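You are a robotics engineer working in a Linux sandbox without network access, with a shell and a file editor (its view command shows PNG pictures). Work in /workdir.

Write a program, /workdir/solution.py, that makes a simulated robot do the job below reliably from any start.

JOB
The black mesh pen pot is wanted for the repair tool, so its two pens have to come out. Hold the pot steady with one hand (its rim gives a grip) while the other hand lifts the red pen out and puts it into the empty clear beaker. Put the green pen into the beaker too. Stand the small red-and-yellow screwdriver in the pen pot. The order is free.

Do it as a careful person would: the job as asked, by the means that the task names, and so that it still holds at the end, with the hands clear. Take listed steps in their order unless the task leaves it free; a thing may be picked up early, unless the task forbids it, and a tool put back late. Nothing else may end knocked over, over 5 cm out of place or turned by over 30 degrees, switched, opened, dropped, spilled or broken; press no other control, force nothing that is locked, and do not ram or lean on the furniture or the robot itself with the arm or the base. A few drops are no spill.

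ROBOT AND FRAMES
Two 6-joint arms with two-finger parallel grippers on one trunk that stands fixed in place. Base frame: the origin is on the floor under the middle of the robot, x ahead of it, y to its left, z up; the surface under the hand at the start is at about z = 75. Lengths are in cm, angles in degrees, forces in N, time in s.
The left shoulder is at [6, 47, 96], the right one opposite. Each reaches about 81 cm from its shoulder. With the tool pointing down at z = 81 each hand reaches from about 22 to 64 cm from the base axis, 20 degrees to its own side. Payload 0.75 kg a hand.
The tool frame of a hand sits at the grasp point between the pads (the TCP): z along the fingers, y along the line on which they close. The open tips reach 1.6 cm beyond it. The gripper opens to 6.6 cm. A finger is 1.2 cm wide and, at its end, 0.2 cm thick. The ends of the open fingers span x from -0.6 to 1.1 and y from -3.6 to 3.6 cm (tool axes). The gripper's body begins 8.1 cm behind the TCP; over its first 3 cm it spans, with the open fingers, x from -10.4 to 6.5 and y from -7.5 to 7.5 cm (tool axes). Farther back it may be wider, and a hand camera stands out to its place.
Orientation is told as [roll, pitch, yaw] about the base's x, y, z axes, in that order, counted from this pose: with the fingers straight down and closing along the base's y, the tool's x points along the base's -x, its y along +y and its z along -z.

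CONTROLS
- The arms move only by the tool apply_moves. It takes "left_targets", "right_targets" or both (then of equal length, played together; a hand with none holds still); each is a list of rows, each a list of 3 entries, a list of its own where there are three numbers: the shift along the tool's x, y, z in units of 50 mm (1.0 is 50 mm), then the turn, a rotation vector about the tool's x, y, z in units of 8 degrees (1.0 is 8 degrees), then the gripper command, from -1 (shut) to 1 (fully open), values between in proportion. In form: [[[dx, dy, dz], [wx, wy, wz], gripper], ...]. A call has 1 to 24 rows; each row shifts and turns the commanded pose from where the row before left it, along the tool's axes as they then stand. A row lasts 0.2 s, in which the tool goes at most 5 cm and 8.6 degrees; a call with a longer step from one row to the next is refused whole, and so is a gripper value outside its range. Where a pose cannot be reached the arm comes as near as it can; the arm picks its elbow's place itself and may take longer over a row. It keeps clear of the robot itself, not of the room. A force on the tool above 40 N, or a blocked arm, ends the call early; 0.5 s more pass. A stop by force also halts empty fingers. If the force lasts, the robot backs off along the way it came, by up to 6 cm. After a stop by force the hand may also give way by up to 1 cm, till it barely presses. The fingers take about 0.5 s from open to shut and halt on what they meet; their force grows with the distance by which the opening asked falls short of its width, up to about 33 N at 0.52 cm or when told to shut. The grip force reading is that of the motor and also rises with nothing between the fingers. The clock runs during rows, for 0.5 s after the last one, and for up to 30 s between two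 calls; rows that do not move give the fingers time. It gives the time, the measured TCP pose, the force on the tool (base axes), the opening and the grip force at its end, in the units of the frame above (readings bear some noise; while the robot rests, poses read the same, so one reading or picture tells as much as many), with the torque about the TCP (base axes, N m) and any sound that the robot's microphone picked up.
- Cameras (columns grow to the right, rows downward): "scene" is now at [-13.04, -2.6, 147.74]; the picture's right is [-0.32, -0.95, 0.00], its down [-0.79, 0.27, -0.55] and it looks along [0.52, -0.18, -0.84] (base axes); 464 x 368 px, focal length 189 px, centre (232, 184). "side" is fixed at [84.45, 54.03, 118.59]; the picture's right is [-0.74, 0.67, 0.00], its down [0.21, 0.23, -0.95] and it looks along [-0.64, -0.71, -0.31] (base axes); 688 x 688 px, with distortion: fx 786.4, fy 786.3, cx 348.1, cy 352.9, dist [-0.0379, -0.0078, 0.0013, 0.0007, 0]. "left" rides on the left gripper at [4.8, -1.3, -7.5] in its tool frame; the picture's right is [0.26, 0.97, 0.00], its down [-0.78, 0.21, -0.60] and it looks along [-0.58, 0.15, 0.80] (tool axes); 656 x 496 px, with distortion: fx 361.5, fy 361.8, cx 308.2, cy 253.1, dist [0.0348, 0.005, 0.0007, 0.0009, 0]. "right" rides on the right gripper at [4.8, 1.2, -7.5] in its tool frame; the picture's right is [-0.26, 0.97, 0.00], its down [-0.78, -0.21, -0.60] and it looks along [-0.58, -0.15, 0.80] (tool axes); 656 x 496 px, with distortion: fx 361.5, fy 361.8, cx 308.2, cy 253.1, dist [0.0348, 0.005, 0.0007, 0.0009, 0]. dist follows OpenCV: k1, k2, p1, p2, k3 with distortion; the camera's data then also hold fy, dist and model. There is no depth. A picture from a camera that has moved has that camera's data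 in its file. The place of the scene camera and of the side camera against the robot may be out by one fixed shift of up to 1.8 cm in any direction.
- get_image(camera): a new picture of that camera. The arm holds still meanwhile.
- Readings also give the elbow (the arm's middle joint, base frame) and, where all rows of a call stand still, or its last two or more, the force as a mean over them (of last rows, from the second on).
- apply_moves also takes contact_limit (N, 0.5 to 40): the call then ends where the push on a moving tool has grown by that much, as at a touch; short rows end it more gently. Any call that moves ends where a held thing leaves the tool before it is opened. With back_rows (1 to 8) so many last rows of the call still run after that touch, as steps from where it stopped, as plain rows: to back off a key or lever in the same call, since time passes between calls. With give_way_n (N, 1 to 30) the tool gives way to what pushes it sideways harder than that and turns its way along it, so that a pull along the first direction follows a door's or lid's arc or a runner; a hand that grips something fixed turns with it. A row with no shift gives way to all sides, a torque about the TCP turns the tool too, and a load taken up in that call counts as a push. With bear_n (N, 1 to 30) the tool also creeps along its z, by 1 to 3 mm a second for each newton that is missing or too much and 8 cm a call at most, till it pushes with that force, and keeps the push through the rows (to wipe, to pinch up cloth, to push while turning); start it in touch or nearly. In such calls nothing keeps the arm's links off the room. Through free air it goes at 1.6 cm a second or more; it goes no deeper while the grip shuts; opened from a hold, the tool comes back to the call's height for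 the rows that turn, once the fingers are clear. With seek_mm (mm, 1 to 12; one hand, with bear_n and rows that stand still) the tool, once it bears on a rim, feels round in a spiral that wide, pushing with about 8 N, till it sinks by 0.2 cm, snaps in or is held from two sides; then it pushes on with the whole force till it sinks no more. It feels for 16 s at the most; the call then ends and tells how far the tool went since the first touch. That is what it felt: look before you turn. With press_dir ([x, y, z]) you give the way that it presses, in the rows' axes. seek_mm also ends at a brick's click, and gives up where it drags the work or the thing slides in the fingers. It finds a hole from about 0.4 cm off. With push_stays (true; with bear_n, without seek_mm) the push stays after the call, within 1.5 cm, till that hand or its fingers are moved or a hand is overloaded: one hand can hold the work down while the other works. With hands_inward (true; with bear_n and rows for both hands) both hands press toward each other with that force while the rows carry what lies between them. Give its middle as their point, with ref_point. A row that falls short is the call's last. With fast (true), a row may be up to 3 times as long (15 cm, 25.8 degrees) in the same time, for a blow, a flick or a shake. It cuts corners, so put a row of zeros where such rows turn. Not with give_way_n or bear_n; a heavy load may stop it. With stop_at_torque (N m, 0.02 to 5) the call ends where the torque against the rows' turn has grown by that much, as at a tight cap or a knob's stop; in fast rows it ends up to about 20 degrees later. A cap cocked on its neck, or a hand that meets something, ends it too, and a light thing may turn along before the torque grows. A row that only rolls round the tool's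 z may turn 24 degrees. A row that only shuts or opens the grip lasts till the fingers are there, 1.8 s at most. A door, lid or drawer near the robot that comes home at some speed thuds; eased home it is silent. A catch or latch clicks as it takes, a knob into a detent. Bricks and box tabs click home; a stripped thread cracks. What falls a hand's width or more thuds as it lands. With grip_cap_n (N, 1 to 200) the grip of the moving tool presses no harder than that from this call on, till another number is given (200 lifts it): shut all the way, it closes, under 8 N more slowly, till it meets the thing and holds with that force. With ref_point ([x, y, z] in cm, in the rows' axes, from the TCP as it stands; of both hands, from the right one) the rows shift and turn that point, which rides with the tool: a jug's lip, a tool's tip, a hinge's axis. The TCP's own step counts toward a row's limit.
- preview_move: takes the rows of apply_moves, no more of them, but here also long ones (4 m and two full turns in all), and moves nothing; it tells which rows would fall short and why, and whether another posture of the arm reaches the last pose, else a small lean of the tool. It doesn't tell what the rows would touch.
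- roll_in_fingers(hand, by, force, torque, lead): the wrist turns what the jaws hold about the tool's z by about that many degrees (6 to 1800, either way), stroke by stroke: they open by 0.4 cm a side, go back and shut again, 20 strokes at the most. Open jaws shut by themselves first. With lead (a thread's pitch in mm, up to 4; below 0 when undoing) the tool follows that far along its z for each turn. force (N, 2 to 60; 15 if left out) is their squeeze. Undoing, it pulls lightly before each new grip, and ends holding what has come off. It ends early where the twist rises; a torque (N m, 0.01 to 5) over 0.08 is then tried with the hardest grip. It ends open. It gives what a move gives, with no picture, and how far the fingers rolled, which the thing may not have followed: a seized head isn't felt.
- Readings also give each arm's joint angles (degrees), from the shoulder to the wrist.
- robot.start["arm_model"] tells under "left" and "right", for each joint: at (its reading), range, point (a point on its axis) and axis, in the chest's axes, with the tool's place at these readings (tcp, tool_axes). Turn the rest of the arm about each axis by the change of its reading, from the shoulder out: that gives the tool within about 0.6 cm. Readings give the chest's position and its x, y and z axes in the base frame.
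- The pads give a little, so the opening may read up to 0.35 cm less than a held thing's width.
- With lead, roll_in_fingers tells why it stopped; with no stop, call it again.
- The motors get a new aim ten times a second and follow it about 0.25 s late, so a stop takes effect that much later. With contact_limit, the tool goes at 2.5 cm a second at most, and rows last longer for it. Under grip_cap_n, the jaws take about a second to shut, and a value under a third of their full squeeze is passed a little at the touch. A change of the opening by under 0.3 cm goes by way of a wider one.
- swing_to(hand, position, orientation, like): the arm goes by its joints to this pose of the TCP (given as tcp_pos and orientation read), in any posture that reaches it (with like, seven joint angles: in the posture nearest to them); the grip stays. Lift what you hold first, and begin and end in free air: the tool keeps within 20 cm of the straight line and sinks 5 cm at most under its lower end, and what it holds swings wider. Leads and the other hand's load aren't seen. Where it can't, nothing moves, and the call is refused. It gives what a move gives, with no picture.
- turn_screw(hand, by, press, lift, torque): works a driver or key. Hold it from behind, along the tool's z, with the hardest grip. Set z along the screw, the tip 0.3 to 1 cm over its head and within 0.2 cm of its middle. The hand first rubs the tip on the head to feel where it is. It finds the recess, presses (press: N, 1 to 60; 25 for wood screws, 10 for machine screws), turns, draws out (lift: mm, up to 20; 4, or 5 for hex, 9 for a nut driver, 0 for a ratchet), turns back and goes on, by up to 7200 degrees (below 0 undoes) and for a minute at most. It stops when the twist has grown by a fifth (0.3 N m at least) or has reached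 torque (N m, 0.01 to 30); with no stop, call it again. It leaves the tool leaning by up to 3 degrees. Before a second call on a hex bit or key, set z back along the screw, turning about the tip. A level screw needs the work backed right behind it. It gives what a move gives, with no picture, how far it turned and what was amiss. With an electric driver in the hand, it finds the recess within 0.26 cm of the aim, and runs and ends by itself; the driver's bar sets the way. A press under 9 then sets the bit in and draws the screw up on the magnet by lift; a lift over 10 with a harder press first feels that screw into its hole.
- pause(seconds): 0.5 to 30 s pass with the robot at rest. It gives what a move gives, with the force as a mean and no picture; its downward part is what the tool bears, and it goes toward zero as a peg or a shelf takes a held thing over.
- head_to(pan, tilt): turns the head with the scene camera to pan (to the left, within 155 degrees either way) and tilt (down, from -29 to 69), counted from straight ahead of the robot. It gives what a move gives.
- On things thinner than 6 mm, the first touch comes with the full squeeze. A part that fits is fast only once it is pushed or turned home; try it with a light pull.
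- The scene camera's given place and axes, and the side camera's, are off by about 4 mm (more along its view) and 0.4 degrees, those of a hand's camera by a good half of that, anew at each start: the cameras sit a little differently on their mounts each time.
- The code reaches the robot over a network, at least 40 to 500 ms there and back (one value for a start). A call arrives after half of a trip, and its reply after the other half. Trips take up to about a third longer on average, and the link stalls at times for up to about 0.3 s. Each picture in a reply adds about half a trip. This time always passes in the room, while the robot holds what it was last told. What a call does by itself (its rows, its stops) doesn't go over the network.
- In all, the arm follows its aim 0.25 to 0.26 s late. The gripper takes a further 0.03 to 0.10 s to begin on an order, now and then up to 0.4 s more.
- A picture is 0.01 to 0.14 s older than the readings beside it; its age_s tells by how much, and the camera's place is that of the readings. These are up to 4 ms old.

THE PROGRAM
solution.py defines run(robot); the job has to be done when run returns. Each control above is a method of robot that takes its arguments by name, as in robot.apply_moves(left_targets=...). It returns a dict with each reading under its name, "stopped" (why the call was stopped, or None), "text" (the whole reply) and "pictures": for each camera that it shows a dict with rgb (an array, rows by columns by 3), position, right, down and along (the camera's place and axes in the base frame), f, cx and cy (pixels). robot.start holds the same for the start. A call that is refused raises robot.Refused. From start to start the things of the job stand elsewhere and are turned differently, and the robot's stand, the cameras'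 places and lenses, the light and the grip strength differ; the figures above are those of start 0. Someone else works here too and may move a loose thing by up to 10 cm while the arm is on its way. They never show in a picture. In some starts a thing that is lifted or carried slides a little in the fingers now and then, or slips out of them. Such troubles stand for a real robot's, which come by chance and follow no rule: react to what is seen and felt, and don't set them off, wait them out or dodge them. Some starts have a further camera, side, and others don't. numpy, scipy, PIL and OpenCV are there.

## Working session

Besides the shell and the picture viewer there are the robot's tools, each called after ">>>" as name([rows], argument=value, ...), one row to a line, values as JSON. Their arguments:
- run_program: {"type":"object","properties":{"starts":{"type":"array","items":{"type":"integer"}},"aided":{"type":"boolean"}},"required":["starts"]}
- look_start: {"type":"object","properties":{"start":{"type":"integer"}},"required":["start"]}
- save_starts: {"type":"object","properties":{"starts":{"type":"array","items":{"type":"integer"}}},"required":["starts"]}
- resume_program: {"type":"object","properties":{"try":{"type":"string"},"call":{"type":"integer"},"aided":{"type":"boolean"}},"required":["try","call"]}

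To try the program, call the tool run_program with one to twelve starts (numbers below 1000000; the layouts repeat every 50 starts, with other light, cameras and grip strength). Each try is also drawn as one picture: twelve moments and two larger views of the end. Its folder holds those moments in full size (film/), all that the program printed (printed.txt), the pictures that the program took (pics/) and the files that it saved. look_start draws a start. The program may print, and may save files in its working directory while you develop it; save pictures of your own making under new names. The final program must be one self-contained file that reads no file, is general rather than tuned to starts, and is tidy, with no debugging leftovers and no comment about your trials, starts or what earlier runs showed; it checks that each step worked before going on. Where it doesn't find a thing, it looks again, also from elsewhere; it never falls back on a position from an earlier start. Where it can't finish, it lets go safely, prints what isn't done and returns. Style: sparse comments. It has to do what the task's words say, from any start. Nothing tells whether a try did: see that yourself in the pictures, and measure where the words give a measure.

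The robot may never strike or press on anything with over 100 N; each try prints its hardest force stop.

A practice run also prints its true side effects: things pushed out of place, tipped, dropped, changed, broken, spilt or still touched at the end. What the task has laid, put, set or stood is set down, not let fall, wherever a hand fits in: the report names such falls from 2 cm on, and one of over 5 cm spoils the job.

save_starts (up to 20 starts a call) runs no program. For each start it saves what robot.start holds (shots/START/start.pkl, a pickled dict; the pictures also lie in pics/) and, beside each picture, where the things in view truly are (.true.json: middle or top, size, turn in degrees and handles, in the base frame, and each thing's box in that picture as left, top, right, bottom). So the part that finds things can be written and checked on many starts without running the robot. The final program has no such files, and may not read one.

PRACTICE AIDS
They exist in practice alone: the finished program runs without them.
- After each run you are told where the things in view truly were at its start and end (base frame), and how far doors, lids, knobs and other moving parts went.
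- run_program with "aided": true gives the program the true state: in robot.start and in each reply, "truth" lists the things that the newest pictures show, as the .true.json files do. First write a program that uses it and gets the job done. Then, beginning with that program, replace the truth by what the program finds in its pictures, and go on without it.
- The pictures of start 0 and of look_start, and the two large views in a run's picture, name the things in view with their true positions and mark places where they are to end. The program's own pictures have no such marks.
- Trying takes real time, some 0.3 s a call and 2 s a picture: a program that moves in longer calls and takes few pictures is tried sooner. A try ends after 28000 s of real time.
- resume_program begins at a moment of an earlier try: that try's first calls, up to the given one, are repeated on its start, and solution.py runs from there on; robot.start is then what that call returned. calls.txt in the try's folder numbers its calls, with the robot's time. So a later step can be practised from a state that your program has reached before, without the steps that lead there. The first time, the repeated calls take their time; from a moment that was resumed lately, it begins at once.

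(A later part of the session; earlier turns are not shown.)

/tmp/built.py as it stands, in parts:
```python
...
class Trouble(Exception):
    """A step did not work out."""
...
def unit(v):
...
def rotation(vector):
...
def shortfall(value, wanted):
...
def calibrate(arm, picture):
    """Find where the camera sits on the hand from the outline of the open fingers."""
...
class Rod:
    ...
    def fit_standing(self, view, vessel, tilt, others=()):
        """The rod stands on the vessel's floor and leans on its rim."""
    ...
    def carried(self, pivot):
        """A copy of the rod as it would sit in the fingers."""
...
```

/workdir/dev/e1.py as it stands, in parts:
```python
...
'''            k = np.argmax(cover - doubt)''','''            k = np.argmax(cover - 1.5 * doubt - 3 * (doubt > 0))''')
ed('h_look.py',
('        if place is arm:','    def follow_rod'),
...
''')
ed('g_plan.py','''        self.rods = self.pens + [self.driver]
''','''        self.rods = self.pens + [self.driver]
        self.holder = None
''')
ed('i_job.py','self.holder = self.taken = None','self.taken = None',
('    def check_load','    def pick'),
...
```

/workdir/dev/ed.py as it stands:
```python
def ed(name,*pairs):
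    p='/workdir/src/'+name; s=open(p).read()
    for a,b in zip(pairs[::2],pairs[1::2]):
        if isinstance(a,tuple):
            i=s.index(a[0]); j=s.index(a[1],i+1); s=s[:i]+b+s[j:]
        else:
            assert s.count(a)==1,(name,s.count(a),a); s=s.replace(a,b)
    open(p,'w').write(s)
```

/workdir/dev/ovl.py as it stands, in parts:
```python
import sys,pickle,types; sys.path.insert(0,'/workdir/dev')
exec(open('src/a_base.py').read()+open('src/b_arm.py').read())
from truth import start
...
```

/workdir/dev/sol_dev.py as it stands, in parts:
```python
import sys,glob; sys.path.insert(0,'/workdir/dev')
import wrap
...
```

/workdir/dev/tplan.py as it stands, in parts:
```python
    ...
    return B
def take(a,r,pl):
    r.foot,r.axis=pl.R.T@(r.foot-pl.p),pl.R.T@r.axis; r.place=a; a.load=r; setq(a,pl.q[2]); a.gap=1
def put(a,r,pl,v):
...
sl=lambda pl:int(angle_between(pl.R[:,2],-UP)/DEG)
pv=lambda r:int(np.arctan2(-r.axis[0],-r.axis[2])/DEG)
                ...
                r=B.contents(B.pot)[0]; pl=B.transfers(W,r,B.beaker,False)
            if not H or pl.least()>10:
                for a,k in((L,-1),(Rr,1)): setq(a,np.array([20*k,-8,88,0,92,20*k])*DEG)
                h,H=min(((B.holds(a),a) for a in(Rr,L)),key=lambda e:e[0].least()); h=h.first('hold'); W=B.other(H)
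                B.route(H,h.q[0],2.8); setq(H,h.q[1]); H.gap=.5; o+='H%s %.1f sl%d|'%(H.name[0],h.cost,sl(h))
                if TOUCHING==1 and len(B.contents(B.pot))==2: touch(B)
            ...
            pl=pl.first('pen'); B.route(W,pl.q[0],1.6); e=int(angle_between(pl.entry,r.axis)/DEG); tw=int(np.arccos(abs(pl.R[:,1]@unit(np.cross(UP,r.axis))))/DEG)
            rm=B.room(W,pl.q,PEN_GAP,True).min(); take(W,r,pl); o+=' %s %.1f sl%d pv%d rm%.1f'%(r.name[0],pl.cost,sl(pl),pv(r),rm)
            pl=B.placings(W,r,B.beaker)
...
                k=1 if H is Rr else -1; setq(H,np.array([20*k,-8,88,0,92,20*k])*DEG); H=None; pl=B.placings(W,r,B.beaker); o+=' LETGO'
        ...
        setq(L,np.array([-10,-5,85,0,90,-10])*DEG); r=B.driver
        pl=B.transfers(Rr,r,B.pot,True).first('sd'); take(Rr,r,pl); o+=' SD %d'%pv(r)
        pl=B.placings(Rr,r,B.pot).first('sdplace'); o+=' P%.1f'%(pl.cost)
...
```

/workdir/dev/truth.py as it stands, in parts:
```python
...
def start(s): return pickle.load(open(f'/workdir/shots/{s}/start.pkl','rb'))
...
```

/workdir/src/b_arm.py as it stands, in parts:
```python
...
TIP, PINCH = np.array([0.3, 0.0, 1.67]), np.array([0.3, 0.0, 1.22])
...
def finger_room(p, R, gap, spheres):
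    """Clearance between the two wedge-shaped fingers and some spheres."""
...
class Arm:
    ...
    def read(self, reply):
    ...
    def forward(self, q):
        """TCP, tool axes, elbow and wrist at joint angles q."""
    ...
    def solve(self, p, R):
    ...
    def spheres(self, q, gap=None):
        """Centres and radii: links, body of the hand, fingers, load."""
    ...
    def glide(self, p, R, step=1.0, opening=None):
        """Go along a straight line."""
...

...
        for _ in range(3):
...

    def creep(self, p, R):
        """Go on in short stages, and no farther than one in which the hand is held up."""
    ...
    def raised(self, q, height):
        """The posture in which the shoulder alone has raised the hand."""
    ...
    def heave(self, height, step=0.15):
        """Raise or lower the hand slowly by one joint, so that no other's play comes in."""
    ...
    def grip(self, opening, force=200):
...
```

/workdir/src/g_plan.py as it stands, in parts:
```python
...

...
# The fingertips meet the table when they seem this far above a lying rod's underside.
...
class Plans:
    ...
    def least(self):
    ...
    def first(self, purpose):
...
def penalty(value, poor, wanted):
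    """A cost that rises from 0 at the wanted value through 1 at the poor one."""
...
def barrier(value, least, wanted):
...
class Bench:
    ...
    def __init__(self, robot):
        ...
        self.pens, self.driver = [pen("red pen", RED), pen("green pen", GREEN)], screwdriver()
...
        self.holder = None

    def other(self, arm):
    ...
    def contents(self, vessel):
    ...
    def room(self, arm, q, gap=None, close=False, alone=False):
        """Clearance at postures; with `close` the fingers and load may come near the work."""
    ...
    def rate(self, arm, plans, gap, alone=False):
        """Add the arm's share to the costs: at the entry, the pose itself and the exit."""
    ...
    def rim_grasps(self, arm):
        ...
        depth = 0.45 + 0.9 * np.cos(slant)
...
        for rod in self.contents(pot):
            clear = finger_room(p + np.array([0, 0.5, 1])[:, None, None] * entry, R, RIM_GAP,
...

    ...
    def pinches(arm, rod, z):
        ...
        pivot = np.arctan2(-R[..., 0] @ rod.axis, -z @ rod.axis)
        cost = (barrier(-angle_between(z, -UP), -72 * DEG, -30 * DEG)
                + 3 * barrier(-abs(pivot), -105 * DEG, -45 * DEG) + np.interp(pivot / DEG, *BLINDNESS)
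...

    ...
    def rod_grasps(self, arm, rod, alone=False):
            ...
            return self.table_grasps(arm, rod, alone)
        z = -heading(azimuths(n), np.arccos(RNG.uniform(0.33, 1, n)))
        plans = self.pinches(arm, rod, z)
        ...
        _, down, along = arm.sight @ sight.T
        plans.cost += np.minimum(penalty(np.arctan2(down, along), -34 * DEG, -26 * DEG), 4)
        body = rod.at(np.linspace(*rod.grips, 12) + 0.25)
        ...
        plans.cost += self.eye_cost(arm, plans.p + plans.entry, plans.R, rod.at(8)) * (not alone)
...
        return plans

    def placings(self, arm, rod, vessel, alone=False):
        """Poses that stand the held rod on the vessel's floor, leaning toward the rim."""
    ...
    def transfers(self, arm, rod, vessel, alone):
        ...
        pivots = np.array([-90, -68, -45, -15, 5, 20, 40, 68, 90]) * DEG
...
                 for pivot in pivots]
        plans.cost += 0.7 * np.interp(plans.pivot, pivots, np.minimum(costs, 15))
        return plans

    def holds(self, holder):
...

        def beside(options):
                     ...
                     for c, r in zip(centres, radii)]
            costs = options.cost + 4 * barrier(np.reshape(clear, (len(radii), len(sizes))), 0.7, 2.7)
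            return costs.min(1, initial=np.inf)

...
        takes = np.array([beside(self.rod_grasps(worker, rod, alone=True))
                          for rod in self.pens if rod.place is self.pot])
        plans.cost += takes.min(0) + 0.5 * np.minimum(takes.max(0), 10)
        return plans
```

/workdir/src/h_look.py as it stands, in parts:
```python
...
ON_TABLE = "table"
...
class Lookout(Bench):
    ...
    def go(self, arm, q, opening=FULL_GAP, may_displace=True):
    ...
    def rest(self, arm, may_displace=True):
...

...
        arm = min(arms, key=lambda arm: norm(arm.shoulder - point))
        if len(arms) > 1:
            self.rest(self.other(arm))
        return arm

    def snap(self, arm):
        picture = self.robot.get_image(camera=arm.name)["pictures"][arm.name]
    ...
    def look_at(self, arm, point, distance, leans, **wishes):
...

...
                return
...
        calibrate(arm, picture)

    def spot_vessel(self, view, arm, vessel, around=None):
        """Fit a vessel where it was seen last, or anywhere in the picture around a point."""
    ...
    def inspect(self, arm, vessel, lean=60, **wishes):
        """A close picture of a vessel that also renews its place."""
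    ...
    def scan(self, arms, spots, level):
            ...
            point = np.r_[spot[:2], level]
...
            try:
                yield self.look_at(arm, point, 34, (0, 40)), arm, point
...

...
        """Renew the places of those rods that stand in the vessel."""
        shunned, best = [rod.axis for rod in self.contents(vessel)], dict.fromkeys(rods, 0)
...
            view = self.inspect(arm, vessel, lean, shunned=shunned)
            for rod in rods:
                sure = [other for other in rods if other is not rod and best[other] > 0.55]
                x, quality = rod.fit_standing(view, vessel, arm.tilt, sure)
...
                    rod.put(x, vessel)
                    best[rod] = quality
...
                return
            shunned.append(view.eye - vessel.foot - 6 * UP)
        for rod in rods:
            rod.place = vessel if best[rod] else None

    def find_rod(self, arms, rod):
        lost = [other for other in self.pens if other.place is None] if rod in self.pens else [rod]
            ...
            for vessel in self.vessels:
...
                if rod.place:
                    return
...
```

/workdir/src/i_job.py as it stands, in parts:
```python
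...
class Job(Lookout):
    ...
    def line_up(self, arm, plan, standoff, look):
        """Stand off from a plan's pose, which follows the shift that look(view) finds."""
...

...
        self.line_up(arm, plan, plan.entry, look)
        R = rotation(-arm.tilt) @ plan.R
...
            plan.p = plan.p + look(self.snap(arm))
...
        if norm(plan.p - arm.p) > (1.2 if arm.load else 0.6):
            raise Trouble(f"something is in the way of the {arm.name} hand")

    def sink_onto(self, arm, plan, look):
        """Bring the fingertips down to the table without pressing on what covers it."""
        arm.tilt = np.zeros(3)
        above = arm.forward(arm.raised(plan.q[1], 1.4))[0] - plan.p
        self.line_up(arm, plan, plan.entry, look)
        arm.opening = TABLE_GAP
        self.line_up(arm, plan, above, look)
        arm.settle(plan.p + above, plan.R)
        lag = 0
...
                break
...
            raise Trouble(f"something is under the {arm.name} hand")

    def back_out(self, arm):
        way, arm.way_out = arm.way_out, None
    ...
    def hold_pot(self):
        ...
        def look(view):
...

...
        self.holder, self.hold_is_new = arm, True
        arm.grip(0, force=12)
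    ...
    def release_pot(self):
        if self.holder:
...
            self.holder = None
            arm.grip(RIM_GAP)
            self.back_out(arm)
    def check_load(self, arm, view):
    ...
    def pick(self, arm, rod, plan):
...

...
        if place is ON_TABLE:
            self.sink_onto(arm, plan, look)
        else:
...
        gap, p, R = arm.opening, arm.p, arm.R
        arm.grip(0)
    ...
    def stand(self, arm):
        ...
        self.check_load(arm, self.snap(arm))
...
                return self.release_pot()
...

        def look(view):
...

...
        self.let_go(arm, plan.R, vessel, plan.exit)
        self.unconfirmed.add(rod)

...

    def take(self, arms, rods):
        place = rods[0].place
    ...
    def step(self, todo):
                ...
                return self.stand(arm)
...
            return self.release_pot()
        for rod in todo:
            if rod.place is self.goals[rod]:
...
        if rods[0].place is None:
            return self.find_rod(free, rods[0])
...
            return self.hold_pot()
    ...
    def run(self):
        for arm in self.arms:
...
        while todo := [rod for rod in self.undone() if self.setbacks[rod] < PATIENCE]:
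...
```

```bash
cd /workdir/dev; cat > /tmp/e.py <<'E'
import sys; sys.path.insert(0,'/workdir/dev')
from ed import ed
ed('g_plan.py',
'RIM_GAP, PEN_GAP, TABLE_GAP = 2.8, 1.6, 2.2','RIM_GAP, PEN_GAP, TABLE_GAP, LOOK_GAP = 2.6, 1.6, 2.2, 4.6',
'''        tip = pot.foot + 3.78 * radial + (pot.height - depth) * UP + depth * np.tan(slant) * along
        p, entry = tip - R @ TIP, 4.5 * unit(UP - z)
        cost = 2 * shortfall(-slant[:, 0], -45 * DEG)
''','''        ahead = depth * np.tan(slant) - 0.4 * (R[:, 2, :1] < 0)
        p = pot.foot + 3.62 * radial + (pot.height - depth) * UP + ahead * along - R @ TIP
        entry = 4.5 * unit(UP - z)
        cost = (2 * shortfall(-slant[:, 0], -45 * DEG)
                + 2 * barrier(finger_room(p, R, RIM_GAP, pot.spheres()), -0.3, 0.15))
''',
'-UP), -65 * DEG, -30 * DEG)','-UP), -72 * DEG, -30 * DEG)',
'np.arccos(RNG.uniform(0.45, 1, n))','np.arccos(RNG.uniform(0.33, 1, n))',
'-34 * DEG, -26 * DEG), 2)','-34 * DEG, -26 * DEG), 4)',
'''        return self.rate(arm, plans, PEN_GAP, alone)
''','''        plans = self.rate(arm, plans, PEN_GAP, alone)
        # At these pivots the rod shows only between the fingers, which have to open for a look.
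        plans.cost += (plans.pivot < 0) * penalty(self.room(arm, plans.q[:, 0], LOOK_GAP, True, alone), 0, 1)
        return plans
''',
'''        costs = [self.placings(arm, rod.carried(pivot), vessel, alone).least() for pivot in pivots]
''','''        costs = [self.placings(arm, rod.carried(pivot), vessel, alone or rod is not self.red).least()
                 for pivot in pivots]
''',
'''        self.rods = self.pens + [self.driver]
''','''        self.red, self.rods = self.pens[0], self.pens + [self.driver]
''',
'(len(radii), len(sizes))), 0, 2.5)','(len(radii), len(sizes))), 0.7, 2.7)',
('        carried = self.pens[0].carried','        takes = np.array'),
'''        placings = self.placings(worker, self.red.carried(25 * DEG), self.beaker, alone=True)
        unheld = min(placings.least(), 15) + 10 * (self.red.place is self.pot)
        plans.cost += 1.3 * np.minimum(beside(placings), unheld)
''',
'np.minimum(takes.max(0), 7)','np.minimum(takes.max(0), 10)')
ed('h_look.py',
'''    def snap(self, arm):''','''    def nearest(self, arms, point):
        """The one of the free arms that is to look at a point; the other makes way."""
        arm = min(arms, key=lambda arm: norm(arm.shoulder - point))
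        if len(arms) > 1:
            self.rest(self.other(arm))
        return arm

    def snap(self, arm):''',
'''    def spot_vessel(''','''    def tune(self, arm):
        """Calibrate a hand's camera, over other ground where the fingers do not stand out."""
        picture = self.robot.start["pictures"][arm.name]
        for y in (28, 16, 38, 8):
            if calibrate(arm, picture) > 0.62:
                return
            picture = self.look_at(arm, [29, y * np.sign(arm.shoulder[1]), TABLE], 38, (0, 30)).picture
        calibrate(arm, picture)

    def spot_vessel(''',
'''            arm = min(arms, key=lambda arm: norm(arm.shoulder - point))
            if len(arms) > 1:
                self.rest(self.other(arm))
            try:''','''            arm = self.nearest(arms, point)
            try:''',
('    def look_into(','    def find_rod'),'''    def look_into(self, arm, vessel, rods, least=0.42):
        """Renew the places of those rods that stand in the vessel."""
        shunned, best = [rod.axis for rod in self.contents(vessel)], dict.fromkeys(rods, 0)
        for lean in (10, 25, 45) if vessel is self.pot else (30, 40, 55):
            view = self.inspect(arm, vessel, lean, shunned=shunned)
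            for rod in rods:
                sure = [other for other in rods if other is not rod and best[other] > 0.55]
                x, quality = rod.fit_standing(view, vessel, arm.tilt, sure)
                if quality > max(best[rod], least):
                    rod.put(x, vessel)
                    best[rod] = quality
            if all(quality > least + 0.13 for quality in best.values()):
                return
            shunned.append(view.eye - vessel.foot - 6 * UP)
        for rod in rods:
            rod.place = vessel if best[rod] else None

''',
'''                arm = min(arms, key=lambda arm: norm(arm.p - vessel.foot))
                self.look_into(arm, vessel, [other for other in lost if other.place is None], 2)
''','''                lost = [other for other in lost if other.place is None]
                self.look_into(self.nearest(arms, vessel.foot), vessel, lost)
''')
ed('i_job.py',
('    def close_in(','    def back_out'),'''    def close_in(self, arm, plan, look, look_again=False):
        self.line_up(arm, plan, plan.entry, look)
        R = rotation(-arm.tilt) @ plan.R
        if arm.opening == LOOK_GAP:
            arm.grip(PEN_GAP)
        arm.settle(plan.p + 3 * unit(plan.entry), R)
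        if look_again:
            plan.p = plan.p + look(self.snap(arm))
            arm.settle(plan.p + 3 * unit(plan.entry), R)
        arm.creep(plan.p, R)
        if norm(plan.p - arm.p) > (1.2 if arm.load else 0.6):
            raise Trouble(f"something is in the way of the {arm.name} hand")

    def sink_onto(self, arm, plan, look):
        """Bring the fingertips down to the table without pressing on what covers it."""
        arm.tilt = np.zeros(3)
        above = arm.forward(arm.raised(plan.q[1], 1.4))[0] - plan.p
        self.line_up(arm, plan, plan.entry, look)
        arm.opening = TABLE_GAP
        self.line_up(arm, plan, above, look)
        arm.settle(plan.p + above, plan.R)
        lag = 0
        while (height := arm.p[2] - plan.p[2]) > 0.08:
            before, step = arm.p[2], max(height - 0.6, min(0.7 * height, 0.2), 0.1)
            arm.heave(-step)
            stuck = before - arm.p[2] < 0.04
            lag = max(lag + step - before + arm.p[2], 0)
            if lag > 0.6 or stuck and (lag > 0.3 or height < 0.25):
                break
        if arm.p[2] - plan.p[2] > 0.75:
            raise Trouble(f"something is under the {arm.name} hand")

''',
'''        self.close_in(arm, plan, RIM_GAP, look)
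''','''        self.go(arm, plan.q[0], RIM_GAP)
        self.close_in(arm, plan, look)
''',
'''            arm, self.holder = self.holder, None
''','''            arm = self.holder
            if self.room(arm, arm.solve(arm.way_out, arm.R), RIM_GAP, close=True) < 0.5:
                self.attempt(self.rest, self.other(arm))
            self.holder = None
''',
'''        if place is ON_TABLE:
            self.sink_onto(arm, plan, look)
        else:
            self.close_in(arm, plan, PEN_GAP, look)
''','''        self.go(arm, plan.q[0], LOOK_GAP if place is ON_TABLE or plan.pivot < 0 else PEN_GAP)
        if place is ON_TABLE:
            self.sink_onto(arm, plan, look)
        else:
            self.close_in(arm, plan, look, look_again=plan.pivot > 0)
''',
'''        plan = self.placings(arm, rod, vessel).first(f"over the {vessel.name}")
        self.check_load(arm, self.inspect(arm, vessel, near=plan.q[0]))
        plan, axis = self.placings(arm, rod, vessel).first(f"over the {vessel.name}"), rod.axis
''','''        plans, purpose = self.placings(arm, rod, vessel), f"over the {vessel.name}"
        if self.holder and rod is not self.red:
            if plans.least() > self.placings(arm, rod, vessel, alone=True).least() + 1:
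                return self.release_pot()
        self.check_load(arm, self.inspect(arm, vessel, near=plans.first(purpose).q[0]))
        plan, axis = self.placings(arm, rod, vessel).first(purpose), rod.axis
''',
'''        self.close_in(arm, plan, None, look)
''','''        self.go(arm, plan.q[0])
        self.close_in(arm, plan, look)
''',
('    def confirm(','    def take('),'''    def confirm(self, arms, rod):
        self.look_into(self.nearest(arms, rod.foot), rod.place, [rod], least=0.3)
        self.unconfirmed.discard(rod)

''',
('        for rod in todo:\n            if rod.place is self.goals','        if rods[0].place is None'),
'''        in_pot = [rod for rod in todo if rod in self.pens and rod.place is self.pot]
        if self.holder and not in_pot:
            return self.release_pot()
        for rod in todo:
            if rod.place is self.goals[rod]:
                return self.confirm(free, rod)
        rods = in_pot or todo[:1]
''',
'''        if rods[0].place is self.pot and not self.holder:''','''        if in_pot and not self.holder:''',
'''            calibrate(arm, self.robot.start["pictures"][arm.name])''','''            self.attempt(self.tune, arm)''')
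ed('b_arm.py',
'''    def settle(self, p, R, step=1.0, tries=3):
        for _ in range(tries):
            if norm(p - self.p) > 0.17:
                self.glide(p, R, step)
''','''    def settle(self, p, R):
        for _ in range(3):
            if norm(p - self.p) > 0.19:
                self.glide(p, R)
''')
E
python /tmp/e.py && python - <<'E'
s=open('/workdir/dev/tplan.py').read()
s=s.replace("pl.least()>8.5:","pl.least()>10:").replace("if pl.least()>9:","if pl.least()==np.inf or r is not B.red and pl.least()>B.placings(W,r,B.beaker,True).least()+1:")
s=s.replace("o+=' %s %.1f sl%d pv%d s%.1f e%d tw%d rm%.1f'%(r.name[0],pl.cost,sl(pl),pv(r),pl.s,e,tw,rm)","o+=' %s %.1f sl%d pv%d rm%.1f'%(r.name[0],pl.cost,sl(pl),pv(r),rm)").replace("'H%s %.1f |'%(H.name[0],h.cost)","'H%s %.1f sl%d|'%(H.name[0],h.cost,sl(h))").replace("' SD %.1f pv%d sl%d'%(pl.cost,pv(r),sl(pl))","' SD %d'%pv(r)")
open('/workdir/dev/tplan.py','w').write(s)
E
T=1 sh all.sh tplan.py 2>&1 | cut -c1-150 | sort -n
```

```text
 0 [23. -2.] az 169 Hr 4.1 sl44| r 8.0 sl28 pv8 rm1.9 P0.6 | g 3.7 sl24 pv10 rm2.1 P2.7 | SD 63 P0.8 t11
 1 [29.  2.] az  71 Hr 4.0 sl45| r 7.5 sl22 pv11 rm2.4 P0.6 | g 3.6 sl24 pv9 rm3.0 P2.7 | SD 63 P0.9 t10
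 2 [27. -8.] az 139 Hr 4.0 sl44| r 7.2 sl15 pv20 rm1.9 P0.6 | g 3.4 sl21 pv12 rm2.0 P2.8 | SD -66 P1.2 t11
 3 [ 25. -11.] az 117 Hr 4.5 sl42| r 7.4 sl25 pv21 rm2.3 P0.7 | g 4.5 sl29 pv5 rm3.8 P2.7 | SD 63 P0.9 t10
 4 [27. -6.] az -82 Hl 8.8 sl41| g 8.9 sl33 pv-15 rm3.3 P2.1 | r 5.6 sl19 pv15 rm1.5 P4.8 | SD 63 P0.9 t10
 5 [ 30. -10.] az  17 Hl 7.6 sl40| r 7.5 sl28 pv23 rm2.3 P1.0 | g 7.1 sl19 pv21 rm1.2 LETGO P5.3 | SD -64 P1.1 t8
 6 [ 28. -16.] az  72 Hr 5.6 sl41| r 7.0 sl33 pv0 rm3.9 P0.6 | g 4.3 sl28 pv11 rm3.4 P2.6 | SD 63 P0.8 t11
 7 [ 28. -14.] az -69 Hl 7.5 sl47| g 7.7 sl21 pv18 rm2.0 LETGO P0.9 |Hl 12.3 sl46| r 8.5 sl18 pv19 rm1.8 P8.2 | SD 64 P0.8 t14
 8 [24. -5.] az -61 Hl 4.9 sl44| r 8.6 sl33 pv16 rm2.0 P1.0 | g 5.2 sl22 pv17 rm2.5 P4.1 | SD 64 P0.9 t14
 9 [30. -1.] az 154 Hr 4.5 sl43| r 8.4 sl25 pv24 rm2.1 P0.6 | g 3.4 sl22 pv11 rm2.3 P2.8 | SD 63 P0.9 t13
10 [26. -4.] az  64 Hr 4.0 sl46| r 7.6 sl23 pv10 rm3.2 P0.5 | g 3.6 sl27 pv7 rm4.0 P2.7 | SD -64 P0.9 t11
11 [25.  3.] az 118 Hr 4.7 sl41| r 7.4 sl25 pv13 rm3.4 P0.6 | g 5.1 sl26 pv14 rm3.4 P2.7 | SD 64 P0.9 t10
12 [27. -9.] az 135 Hr 4.5 sl45| r 7.3 sl20 pv18 rm3.4 P0.6 | g 3.8 sl17 pv16 rm1.8 P2.8 | SD 64 P0.9 t10
13 [30.  6.] az -90 Hl 10.8 sl48| r 9.3 sl11 pv23 rm0.9 P2.2 | g 6.2 sl19 pv18 rm1.5 LETGO P4.2 | SD 63 P1.0 t9
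14 [ 27. -17.] az -29 Hl 4.6 sl51| r 6.9 sl31 pv21 rm2.3 P0.8 | g 4.9 sl22 pv12 rm2.1 P4.0 | SD -66 P1.2 t10
15 [25.  2.] az-105 Hl 4.9 sl47| r 7.8 sl34 pv21 rm2.9 P1.0 | g 5.3 sl28 pv12 rm2.9 P4.3 | SD -64 P1.0 t9
16 [ 26. -11.] az 157 Hr 4.3 sl46| r 7.6 sl21 pv12 rm2.5 P0.8 | g 3.7 sl20 pv15 rm2.4 P3.0 | SD 63 P0.9 t10
17 [ 27. -15.] az-160 Hl 10.6 sl58| r 6.8 sl22 pv11 rm3.6 P2.2 | g 3.9 sl15 pv20 rm3.6 LETGO P2.8 | SD -67 P1.2 t12
18 [27. -9.] az-169 Hr 7.8 sl43| r 7.8 sl27 pv23 rm2.6 P0.8 | g 5.6 sl21 pv15 rm2.2 P2.9 | SD 64 P0.9 t11
19 [32. -5.] az  78 Hr 4.1 sl41| r 7.9 sl20 pv13 rm2.1 P0.6 | g 3.4 sl23 pv10 rm2.2 P2.7 | SD 64 P0.8 t11
20 [ 28. -18.] az -67 Hl 6.6 sl47| r 7.5 sl27 pv14 rm2.1 P1.4 | g 3.9 sl19 pv15 rm2.2 LETGO P3.3 | SD 63 P0.9 t10
21 [32.  3.] az -59 Hl 6.1 sl52| r 9.5 sl25 pv27 rm2.5 P1.5 | g 6.4 sl15 pv19 rm1.4 P7.4 | SD 63 P0.9 t7
22 [35. -3.] az -64 Hr 17.7 sl46| r 18.3 sl45 pv-72 rm0.1 P1.0 |Hr 18.4 sl57| g 10.4 sl41 pv-70 rm1.3 P3.7 | SD -64 P0.9 t16
23 [ 27. -14.] az -12 Hl 10.9 sl47| r 11.1 sl24 pv21 rm1.5 P4.3 | g 7.0 sl12 pv24 rm1.6 LETGO P7.0 | SD -64 P0.9 t8
24 [25. -8.] az -52 Hl 5.2 sl43| r 7.5 sl36 pv14 rm2.7 P1.1 | g 4.4 sl20 pv19 rm2.4 P3.6 | SD -64 P1.0 t11
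25 [ 24. -14.] az  46 Hr 6.9 sl44| g 7.7 sl32 pv23 rm3.1 P0.7 | r 4.8 sl26 pv12 rm3.2 P2.8 | SD 63 P0.8 t10
26 [ 32. -14.] az  97 Hr 4.3 sl42| g 6.0 sl27 pv19 rm2.7 P0.6 | r 4.3 sl23 pv11 rm2.5 P2.7 | SD -67 P1.2 t10
27 [ 31. -14.] az 102 Hr 3.9 sl41| r 7.0 sl34 pv19 rm2.3 P0.6 | g 3.7 sl20 pv15 rm2.2 P2.8 | SD -68 P1.3 t10
28 [ 36. -16.] az-112 Hr 14.2 sl38| r 15.0 sl68 pv87 rm2.2 P1.9 |Hl 8.7 sl44| g 6.2 sl17 pv18 rm1.1 LETGO P4.1 | SD -65 P0.9 t17
29 [26. -6.] az  -6 Hl 5.4 sl38| g 6.3 sl25 pv8 rm2.0 P0.5 | r 3.9 sl25 pv12 rm2.4 P2.8 | SD -66 P1.3 t13
30 [26. -4.] az-123 Hl 6.1 sl50| g 6.6 sl16 pv17 rm2.4 P1.2 | r 6.3 sl22 pv17 rm3.6 P5.2 | SD -67 P1.2 t11
31 [ 27. -13.] az 160 Hr 4.9 sl39| r 7.1 sl32 pv25 rm2.1 P0.7 | g 4.4 sl27 pv6 rm2.8 P3.0 | SD 64 P0.9 t10
32 [32.  5.] az -11 Hr 7.5 sl59| g 8.4 sl23 pv28 rm2.2 P0.8 | r 5.4 sl10 pv30 rm1.8 P3.0 | SD 64 P0.9 t12
33 [32. -7.] az-111 Hl 11.3 sl59| g 9.2 sl27 pv-17 rm1.5 LETGO P0.9 |Hr 16.9 sl51| r 9.1 sl42 pv-58 rm2.8 P3.0 | SD -63 P0.9 t14
34 [28. -3.] az   6 Hr 8.8 sl53| g 8.6 sl26 pv28 rm3.0 P0.7 | r 5.4 sl15 pv28 rm2.1 P2.9 | SD 64 P0.9 t11
35 [ 28. -10.] az-132 Hl 12.2 sl51| g 8.1 sl23 pv10 rm0.9 LETGO P0.8 |Hl 14.7 sl55| r 5.9 sl18 pv17 rm2.2 P5.4 | SD 63 P0.8 t13
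36 [ 24. -16.] az-163 Hl 11.1 sl57| g 7.5 sl22 pv12 rm3.0 LETGO P0.8 |Hr 13.3 sl45| r 7.2 sl38 pv-52 rm1.9 P3.1 | SD 64 P0.9 t14
37 [29. -3.] az-101 Hl 8.1 sl57| r 8.7 sl16 pv17 rm3.3 P2.8 | g 5.2 sl17 pv16 rm2.6 LETGO P4.1 | SD 63 P0.9 t11
38 [25.  6.] az -91 Hr 11.9 sl44| r 14.3 sl54 pv-54 rm0.2 P0.9 |Hr 18.1 sl51| g 8.7 sl40 pv-57 rm2.3 P3.5 | SD 64 P0.9 t16
39 [ 31. -18.] az -10 Hl 8.9 sl53| r 8.3 sl37 pv28 rm2.9 P1.6 | g 6.2 sl12 pv22 rm1.5 P5.5 | SD -67 P1.2 t8
```

```bash
cd /workdir; ls; wc -l src/*.py; cat src/a_base.py src/b_arm.py
```

```text
dev
pics
runs
shots
solution.py
src
start0
   96 src/a_base.py
  185 src/b_arm.py
  173 src/d_view.py
   77 src/e_vessel.py
  214 src/f_rod.py
  285 src/g_plan.py
  160 src/h_look.py
  285 src/i_job.py
 1475 total
"""Move two pens from the mesh pot to the beaker, then stand the screwdriver in the pot.

Lengths are in cm and angles in radians. The arms' readings are only roughly true, so every
grasp and every placing is aimed by fitting a model of the thing to the hand camera's picture.
"""
from copy import copy

import cv2
import numpy as np
from numpy.linalg import norm
from scipy.linalg import block_diag
from scipy.spatial.transform import Rotation

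DEG = np.pi / 180
UP = np.array([0.0, 0.0, 1.0])
TABLE = 75.0
STAND_FRONT, STAND_TOP = 17.0, 83.5
CLUTTER_FRONT, CLUTTER_TOP = 38.0, 78.7
FULL_GAP = 6.6
RNG = np.random.default_rng(0)


class Trouble(Exception):
    """A step did not work out."""


class NoRoom(Trouble):
    """No free pose or way was found."""


def unit(v):
    v = np.asarray(v, float)
    return v / np.maximum(norm(v, axis=-1, keepdims=True), 1e-9)


def dot(a, b):
    return np.sum(a * b, axis=-1)


def turned(R, v):
    return np.einsum("...ij,...j->...i", R, v)


def inverse(R):
    return np.swapaxes(R, -1, -2)


def rotation(vector):
    vector = np.asarray(vector, float)
    return Rotation.from_rotvec(vector.reshape(-1, 3)).as_matrix().reshape(vector.shape + (3,))


def rotvec(R):
    return Rotation.from_matrix(R).as_rotvec()


def about(axis, angle):
    return rotation(np.multiply.outer(angle, np.eye(3)[axis]))


def frame(z, x):
    z = unit(z)
    y = unit(np.cross(z, x))
    return np.stack(np.broadcast_arrays(np.cross(y, z), y, z), -1)


def heading(azimuth, lean=np.pi / 2):
    """The unit vector that leans from the vertical toward an azimuth."""
    parts = np.cos(azimuth) * np.sin(lean), np.sin(azimuth) * np.sin(lean), np.cos(lean)
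    return np.stack(np.broadcast_arrays(*parts), -1)


def angle_between(a, b):
    return np.arccos(np.clip(dot(unit(a), unit(b)), -1, 1))


def outside(a, b):
    """Signed distance from the corner region a < 0, b < 0."""
    return np.hypot(np.maximum(a, 0), np.maximum(b, 0)) + np.minimum(np.maximum(a, b), 0)


def shortfall(value, wanted):
    return np.maximum(wanted - value, 0)


def distances(a, b):
    square = dot(a, a)[..., :, None] + dot(b, b)[..., None, :] - 2 * a @ inverse(b)
    return np.sqrt(np.maximum(square, 0))


def azimuths(n):
    return RNG.uniform(0, 2 * np.pi, n)


def disc(n, radius):
    return heading(azimuths(n)) * radius * np.sqrt(RNG.uniform(size=(n, 1)))
# ---------------------------------------------------------------- arms

# Spheres (x, y, z, radius) in the tool frame: camera housing, hand camera, wrist and rail.
HAND_BODY = np.array(
    [[x, y, z, 1.9] for x, z in ((-9.2, -11.2), (-7.2, -12.2)) for y in (-1, 1)]
    + [[-4.7, 0, -12.8, 1.7], [5.3, -1.3, -8.1, 1.1], [5.3, 1.3, -8.1, 1.1]]
    + [[-0.4, 0, -12, 3.2], [0, 0, -16, 3.2], [0, 0, -20, 3.6]]
    + [[0, y, -9.2, 2.0] for y in np.linspace(-6.1, 6.1, 6)]
    + [[x, y, -10.2, 1.3] for x in (-2, 2) for y in (-3, 3)])
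FINGER = np.array([
    [0.3, 0.2, 1.1, 0.65], [0.2, 0.4, 0.1, 0.85], [0.1, 0.8, -1.2, 1.15], [-0.9, 1.3, -2.8, 1.1],
    [0.8, 1.3, -2.8, 1.1], [-1.4, 1.7, -4.8, 1.5], [1.4, 1.7, -4.8, 1.5], [0, 1.7, -6.8, 2.1]])
FOREARM, HOUSING, FINGERS_AND_LOAD = slice(0, 7), slice(11, 15), slice(11 + len(HAND_BODY), None)
TIP, PINCH = np.array([0.3, 0.0, 1.67]), np.array([0.3, 0.0, 1.22])
# How far friction lets each joint trail its command, and what each cm of outreach adds.
PLAY = np.array([0.03, 0.3, 0.3, 0.2, 0.2, 0.1]) * DEG
PLAY_PER_CM = np.array([0, 0.016, 0, 0, 0, 0]) * DEG
EFFORT = np.array([1, 1, 1, 0.6, 0.5, 0.35])


def finger_frame(p, R, gap, points):
    """How far points lie beyond the fingers' edges, their pads and their tips."""
    x, y, z = np.moveaxis((points - p[..., None, :]) @ R - TIP, -1, 0)
    return 0.96 * np.maximum(x - 0.5 + 0.21 * z, -x - 0.5 + 0.35 * z), abs(y) - gap / 2, z


def finger_room(p, R, gap, spheres):
    """Clearance between the two wedge-shaped fingers and some spheres."""
    x, y, z = finger_frame(p, R, gap, spheres[:, :3])
    through = np.maximum(-0.097 * z - y, 0.93 * (y - 0.27 + 0.4 * z))
    return (outside(outside(x, through), z) - spheres[:, 3]).min(-1)


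def bite(p, R, gap, points):
    """How deep the best placed of some points lies in the space that the fingers close on."""
    x, y, z = finger_frame(p, R, gap, points)
    return -outside(outside(x, y - 0.13), z).min(-1)


class Arm:
    """Kinematics, shape and motion of one arm."""

    def __init__(self, robot, name):
        self.robot, self.name = robot, name
        model = robot.start["arm_model"][name]
        points = np.array(model["point"])
        self.shoulder = points[1] + robot.start["chest position"]
        sign = np.sign(model["axis"][0][2])
        self.signs = np.array([sign, 1, 1, sign, 1, sign])
        self.limits = np.delete(model["range"], 2, 0) * DEG
        self.limits[4, 0] = 10 * DEG
        self.upper, self.fore = norm(points[3] - points[1]), norm(points[5] - points[3])
        self.length = norm(model["tcp"] - points[5])
        self.crook = np.arctan2(*np.array([[1, 0, 0], [0, 0, 1]]) @ about(
            2, -sign * model["at"][0] * DEG) @ (points[3] - points[1])) - model["at"][1] * DEG
        self.read(robot.start)
        self.command = self.p, self.R
        self.slack = np.zeros(6)
        self.tilt = np.zeros(3)
        self.opening = FULL_GAP
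        self.load = self.way_out = None

    def read(self, reply):
        self.p = np.array(reply[self.name + "_tcp_pos"], float)
        self.R = Rotation.from_euler(
            "xyz", reply[self.name + "_orientation"], degrees=True).as_matrix() * [-1, 1, -1]
        self.gap = reply[self.name + "_finger_gap"]
        self.q = self.solve(self.p, self.R)

    def forward(self, q):
        """TCP, tool axes, elbow and wrist at joint angles q."""
        q = np.moveaxis(q, -1, 0)
        elbow = self.shoulder + self.upper * heading(q[0], q[1] + self.crook)
        wrist = elbow + self.fore * heading(q[0], q[1] + q[2])
        R = about(2, q[0]) @ about(1, q[1] + q[2]) @ about(2, q[3])
        R = R @ about(1, q[4]) @ about(2, q[5])
        return wrist + self.length * R[..., 2], R, elbow, wrist

    def solve(self, p, R):
        w = p - self.length * R[..., 2] - self.shoulder
        cosine = (dot(w, w) - self.upper ** 2 - self.fore ** 2) / (2 * self.upper * self.fore)
        bend = np.arccos(np.clip(cosine, -1, 1))
        waist = np.arctan2(w[..., 1], w[..., 0])
        lift = np.arctan2(norm(w[..., :2], axis=-1), w[..., 2]) - np.arctan2(
            self.fore * np.sin(bend), self.upper + self.fore * np.cos(bend))
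        M = inverse(about(2, waist) @ about(1, lift + bend)) @ R
        return np.stack([waist, lift - self.crook, bend + self.crook,
                         np.arctan2(M[..., 1, 2], M[..., 0, 2]),
                         np.arccos(np.clip(M[..., 2, 2], -1, 1)),
                         np.arctan2(M[..., 2, 1], -M[..., 2, 0])], -1)

    def leeway(self, q):
        """How far the posture is from a joint's end, a straight wrist or full stretch."""
        ends = np.minimum(q - self.limits[:, 0], self.limits[:, 1] - q).min(-1) - 6 * DEG
        return np.minimum(ends, (q[..., 2] - self.crook - 18 * DEG) / 2)

    def spheres(self, q, gap=None):
        """Centres and radii: links, body of the hand, fingers, load."""
        p, R, elbow, wrist = self.forward(q)
        finger = FINGER + [0, (self.gap if gap is None else gap) / 2, 0, 0]
        load = [self.load.spheres()] if self.load else []
        local = np.vstack([HAND_BODY, finger, finger * [1, -1, 1, 1]] + load)
        hand = p[..., None, :] + local[:, :3] @ inverse(R)
        t = np.linspace(0.15, 1, 7)[:, None]
        fore = wrist[..., None, :] * (1 - t) + elbow[..., None, :] * t
        upper = elbow[..., None, :] * (1 - t[::2]) + self.shoulder * t[::2]
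        return np.concatenate([fore, upper, hand], -2), np.r_[[3.8] * 7, [5] * 4, local[:, 3]]

    def send(self, poses, opening=None, rest=2, **options):
        """Lead the commanded pose through the poses."""
        self.opening = self.opening if opening is None else opening
        grip = float(np.clip(2 * self.opening / FULL_GAP - 1, -1, 1))
        rows, (p0, R0) = [], self.command
        for p, R in poses + [poses[-1] if poses else self.command] * rest:
            shift, turn = (p - p0) / 5, rotvec(R0.T @ R) / (8 * DEG)
            count = int(max(norm(shift), norm(turn)) / 0.95) + 1
            for axes in R0 @ rotation(np.outer(np.arange(count) / count, turn * 8 * DEG)):
                rows.append([(shift @ axes / count).tolist(), (turn / count).tolist(), grip])
            p0, R0 = p, R
        for first in range(0, len(rows), 24):
            targets = {self.name + "_targets": rows[first:first + 24]}
            reply = self.robot.apply_moves(**targets, **options)
            self.read(reply)
            if reply["stopped"] or "out of reach" in reply["text"]:
                self.command, self.slack = (self.p, self.R), np.zeros(6)
                raise Trouble(f"the {self.name} arm stopped: {reply['stopped'] or 'out of reach'}")
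        self.command = p0, R0

    def lead(self, postures, opening=None):
        """Go through postures, aiming past each by the joints' play."""
        bias = self.solve(*self.command) - self.q - self.slack
        aims, last = [], self.q
        for q in postures:
            moving = abs(q - last) > np.where((q - last) * self.slack > 0, 1e-6, 0.08 * DEG)
            play = PLAY + PLAY_PER_CM * norm((self.forward(q)[3] - self.shoulder)[:2])
            self.slack = np.where(moving, np.sign(q - last) * play, self.slack)
            last = np.where(moving, q, last)
            aims.append(last + bias + self.slack)
        self.send(list(zip(*self.forward(np.array(aims))[:2])), opening)

    def follow(self, corners, opening=None):
        """Go straight in joint space from one posture to the next."""
        postures, q = [], self.q
        for goal in corners:
            p, R = self.forward(np.linspace(q, goal, 21))[:2]
            shift = norm(np.diff(p, axis=0), axis=1).max() / (2.0 if self.load else 3.0)
            turn = max(norm(rotvec(inverse(R[:-1]) @ R[1:]), axis=1).max(), max(abs(goal - q)) / 20)
            # Near full stretch, the joints' friction reads as a large force.
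            stretched = min(q[2], goal[2]) - self.crook < 32 * DEG
            count = int(20 * max(shift, turn / (5.5 * DEG)) * (1 + stretched)) + 1
            postures += list(np.linspace(q, goal, count + 1)[1:])
            q = goal
        self.lead(postures, opening)

    def glide(self, p, R, step=1.0, opening=None):
        """Go along a straight line."""
        turn = rotvec(R @ self.R.T)
        count = int(max(norm(p - self.p) / step, norm(turn) / (4 * DEG))) + 1
        t = np.arange(1, count + 1)[:, None] / count
        self.lead(self.solve(self.p + t * (p - self.p), rotation(t * turn) @ self.R), opening)

    def settle(self, p, R):
        for _ in range(3):
            if norm(p - self.p) > 0.19:
                self.glide(p, R)

    def creep(self, p, R):
        """Go on in short stages, and no farther than one in which the hand is held up."""
        way = p - self.p
        for point in np.linspace(self.p, p, int(norm(way) / 0.85) + 2)[1:]:
            self.glide(point, R, step=0.35)
            if (point - self.p) @ unit(way) > (0.65 if self.load else 0.45):
                break

    def raised(self, q, height):
        """The posture in which the shoulder alone has raised the hand."""
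        return q - np.eye(6)[1] * height / norm((self.forward(q)[0] - self.shoulder)[:2])

    def heave(self, height, step=0.15):
        """Raise or lower the hand slowly by one joint, so that no other's play comes in."""
        count = int(abs(height) / step) + 1
        self.lead(np.linspace(self.q, self.raised(self.q, height), count + 1)[1:])

    def grip(self, opening, force=200):
        self.send([], opening, rest=6, grip_cap_n=force)
```

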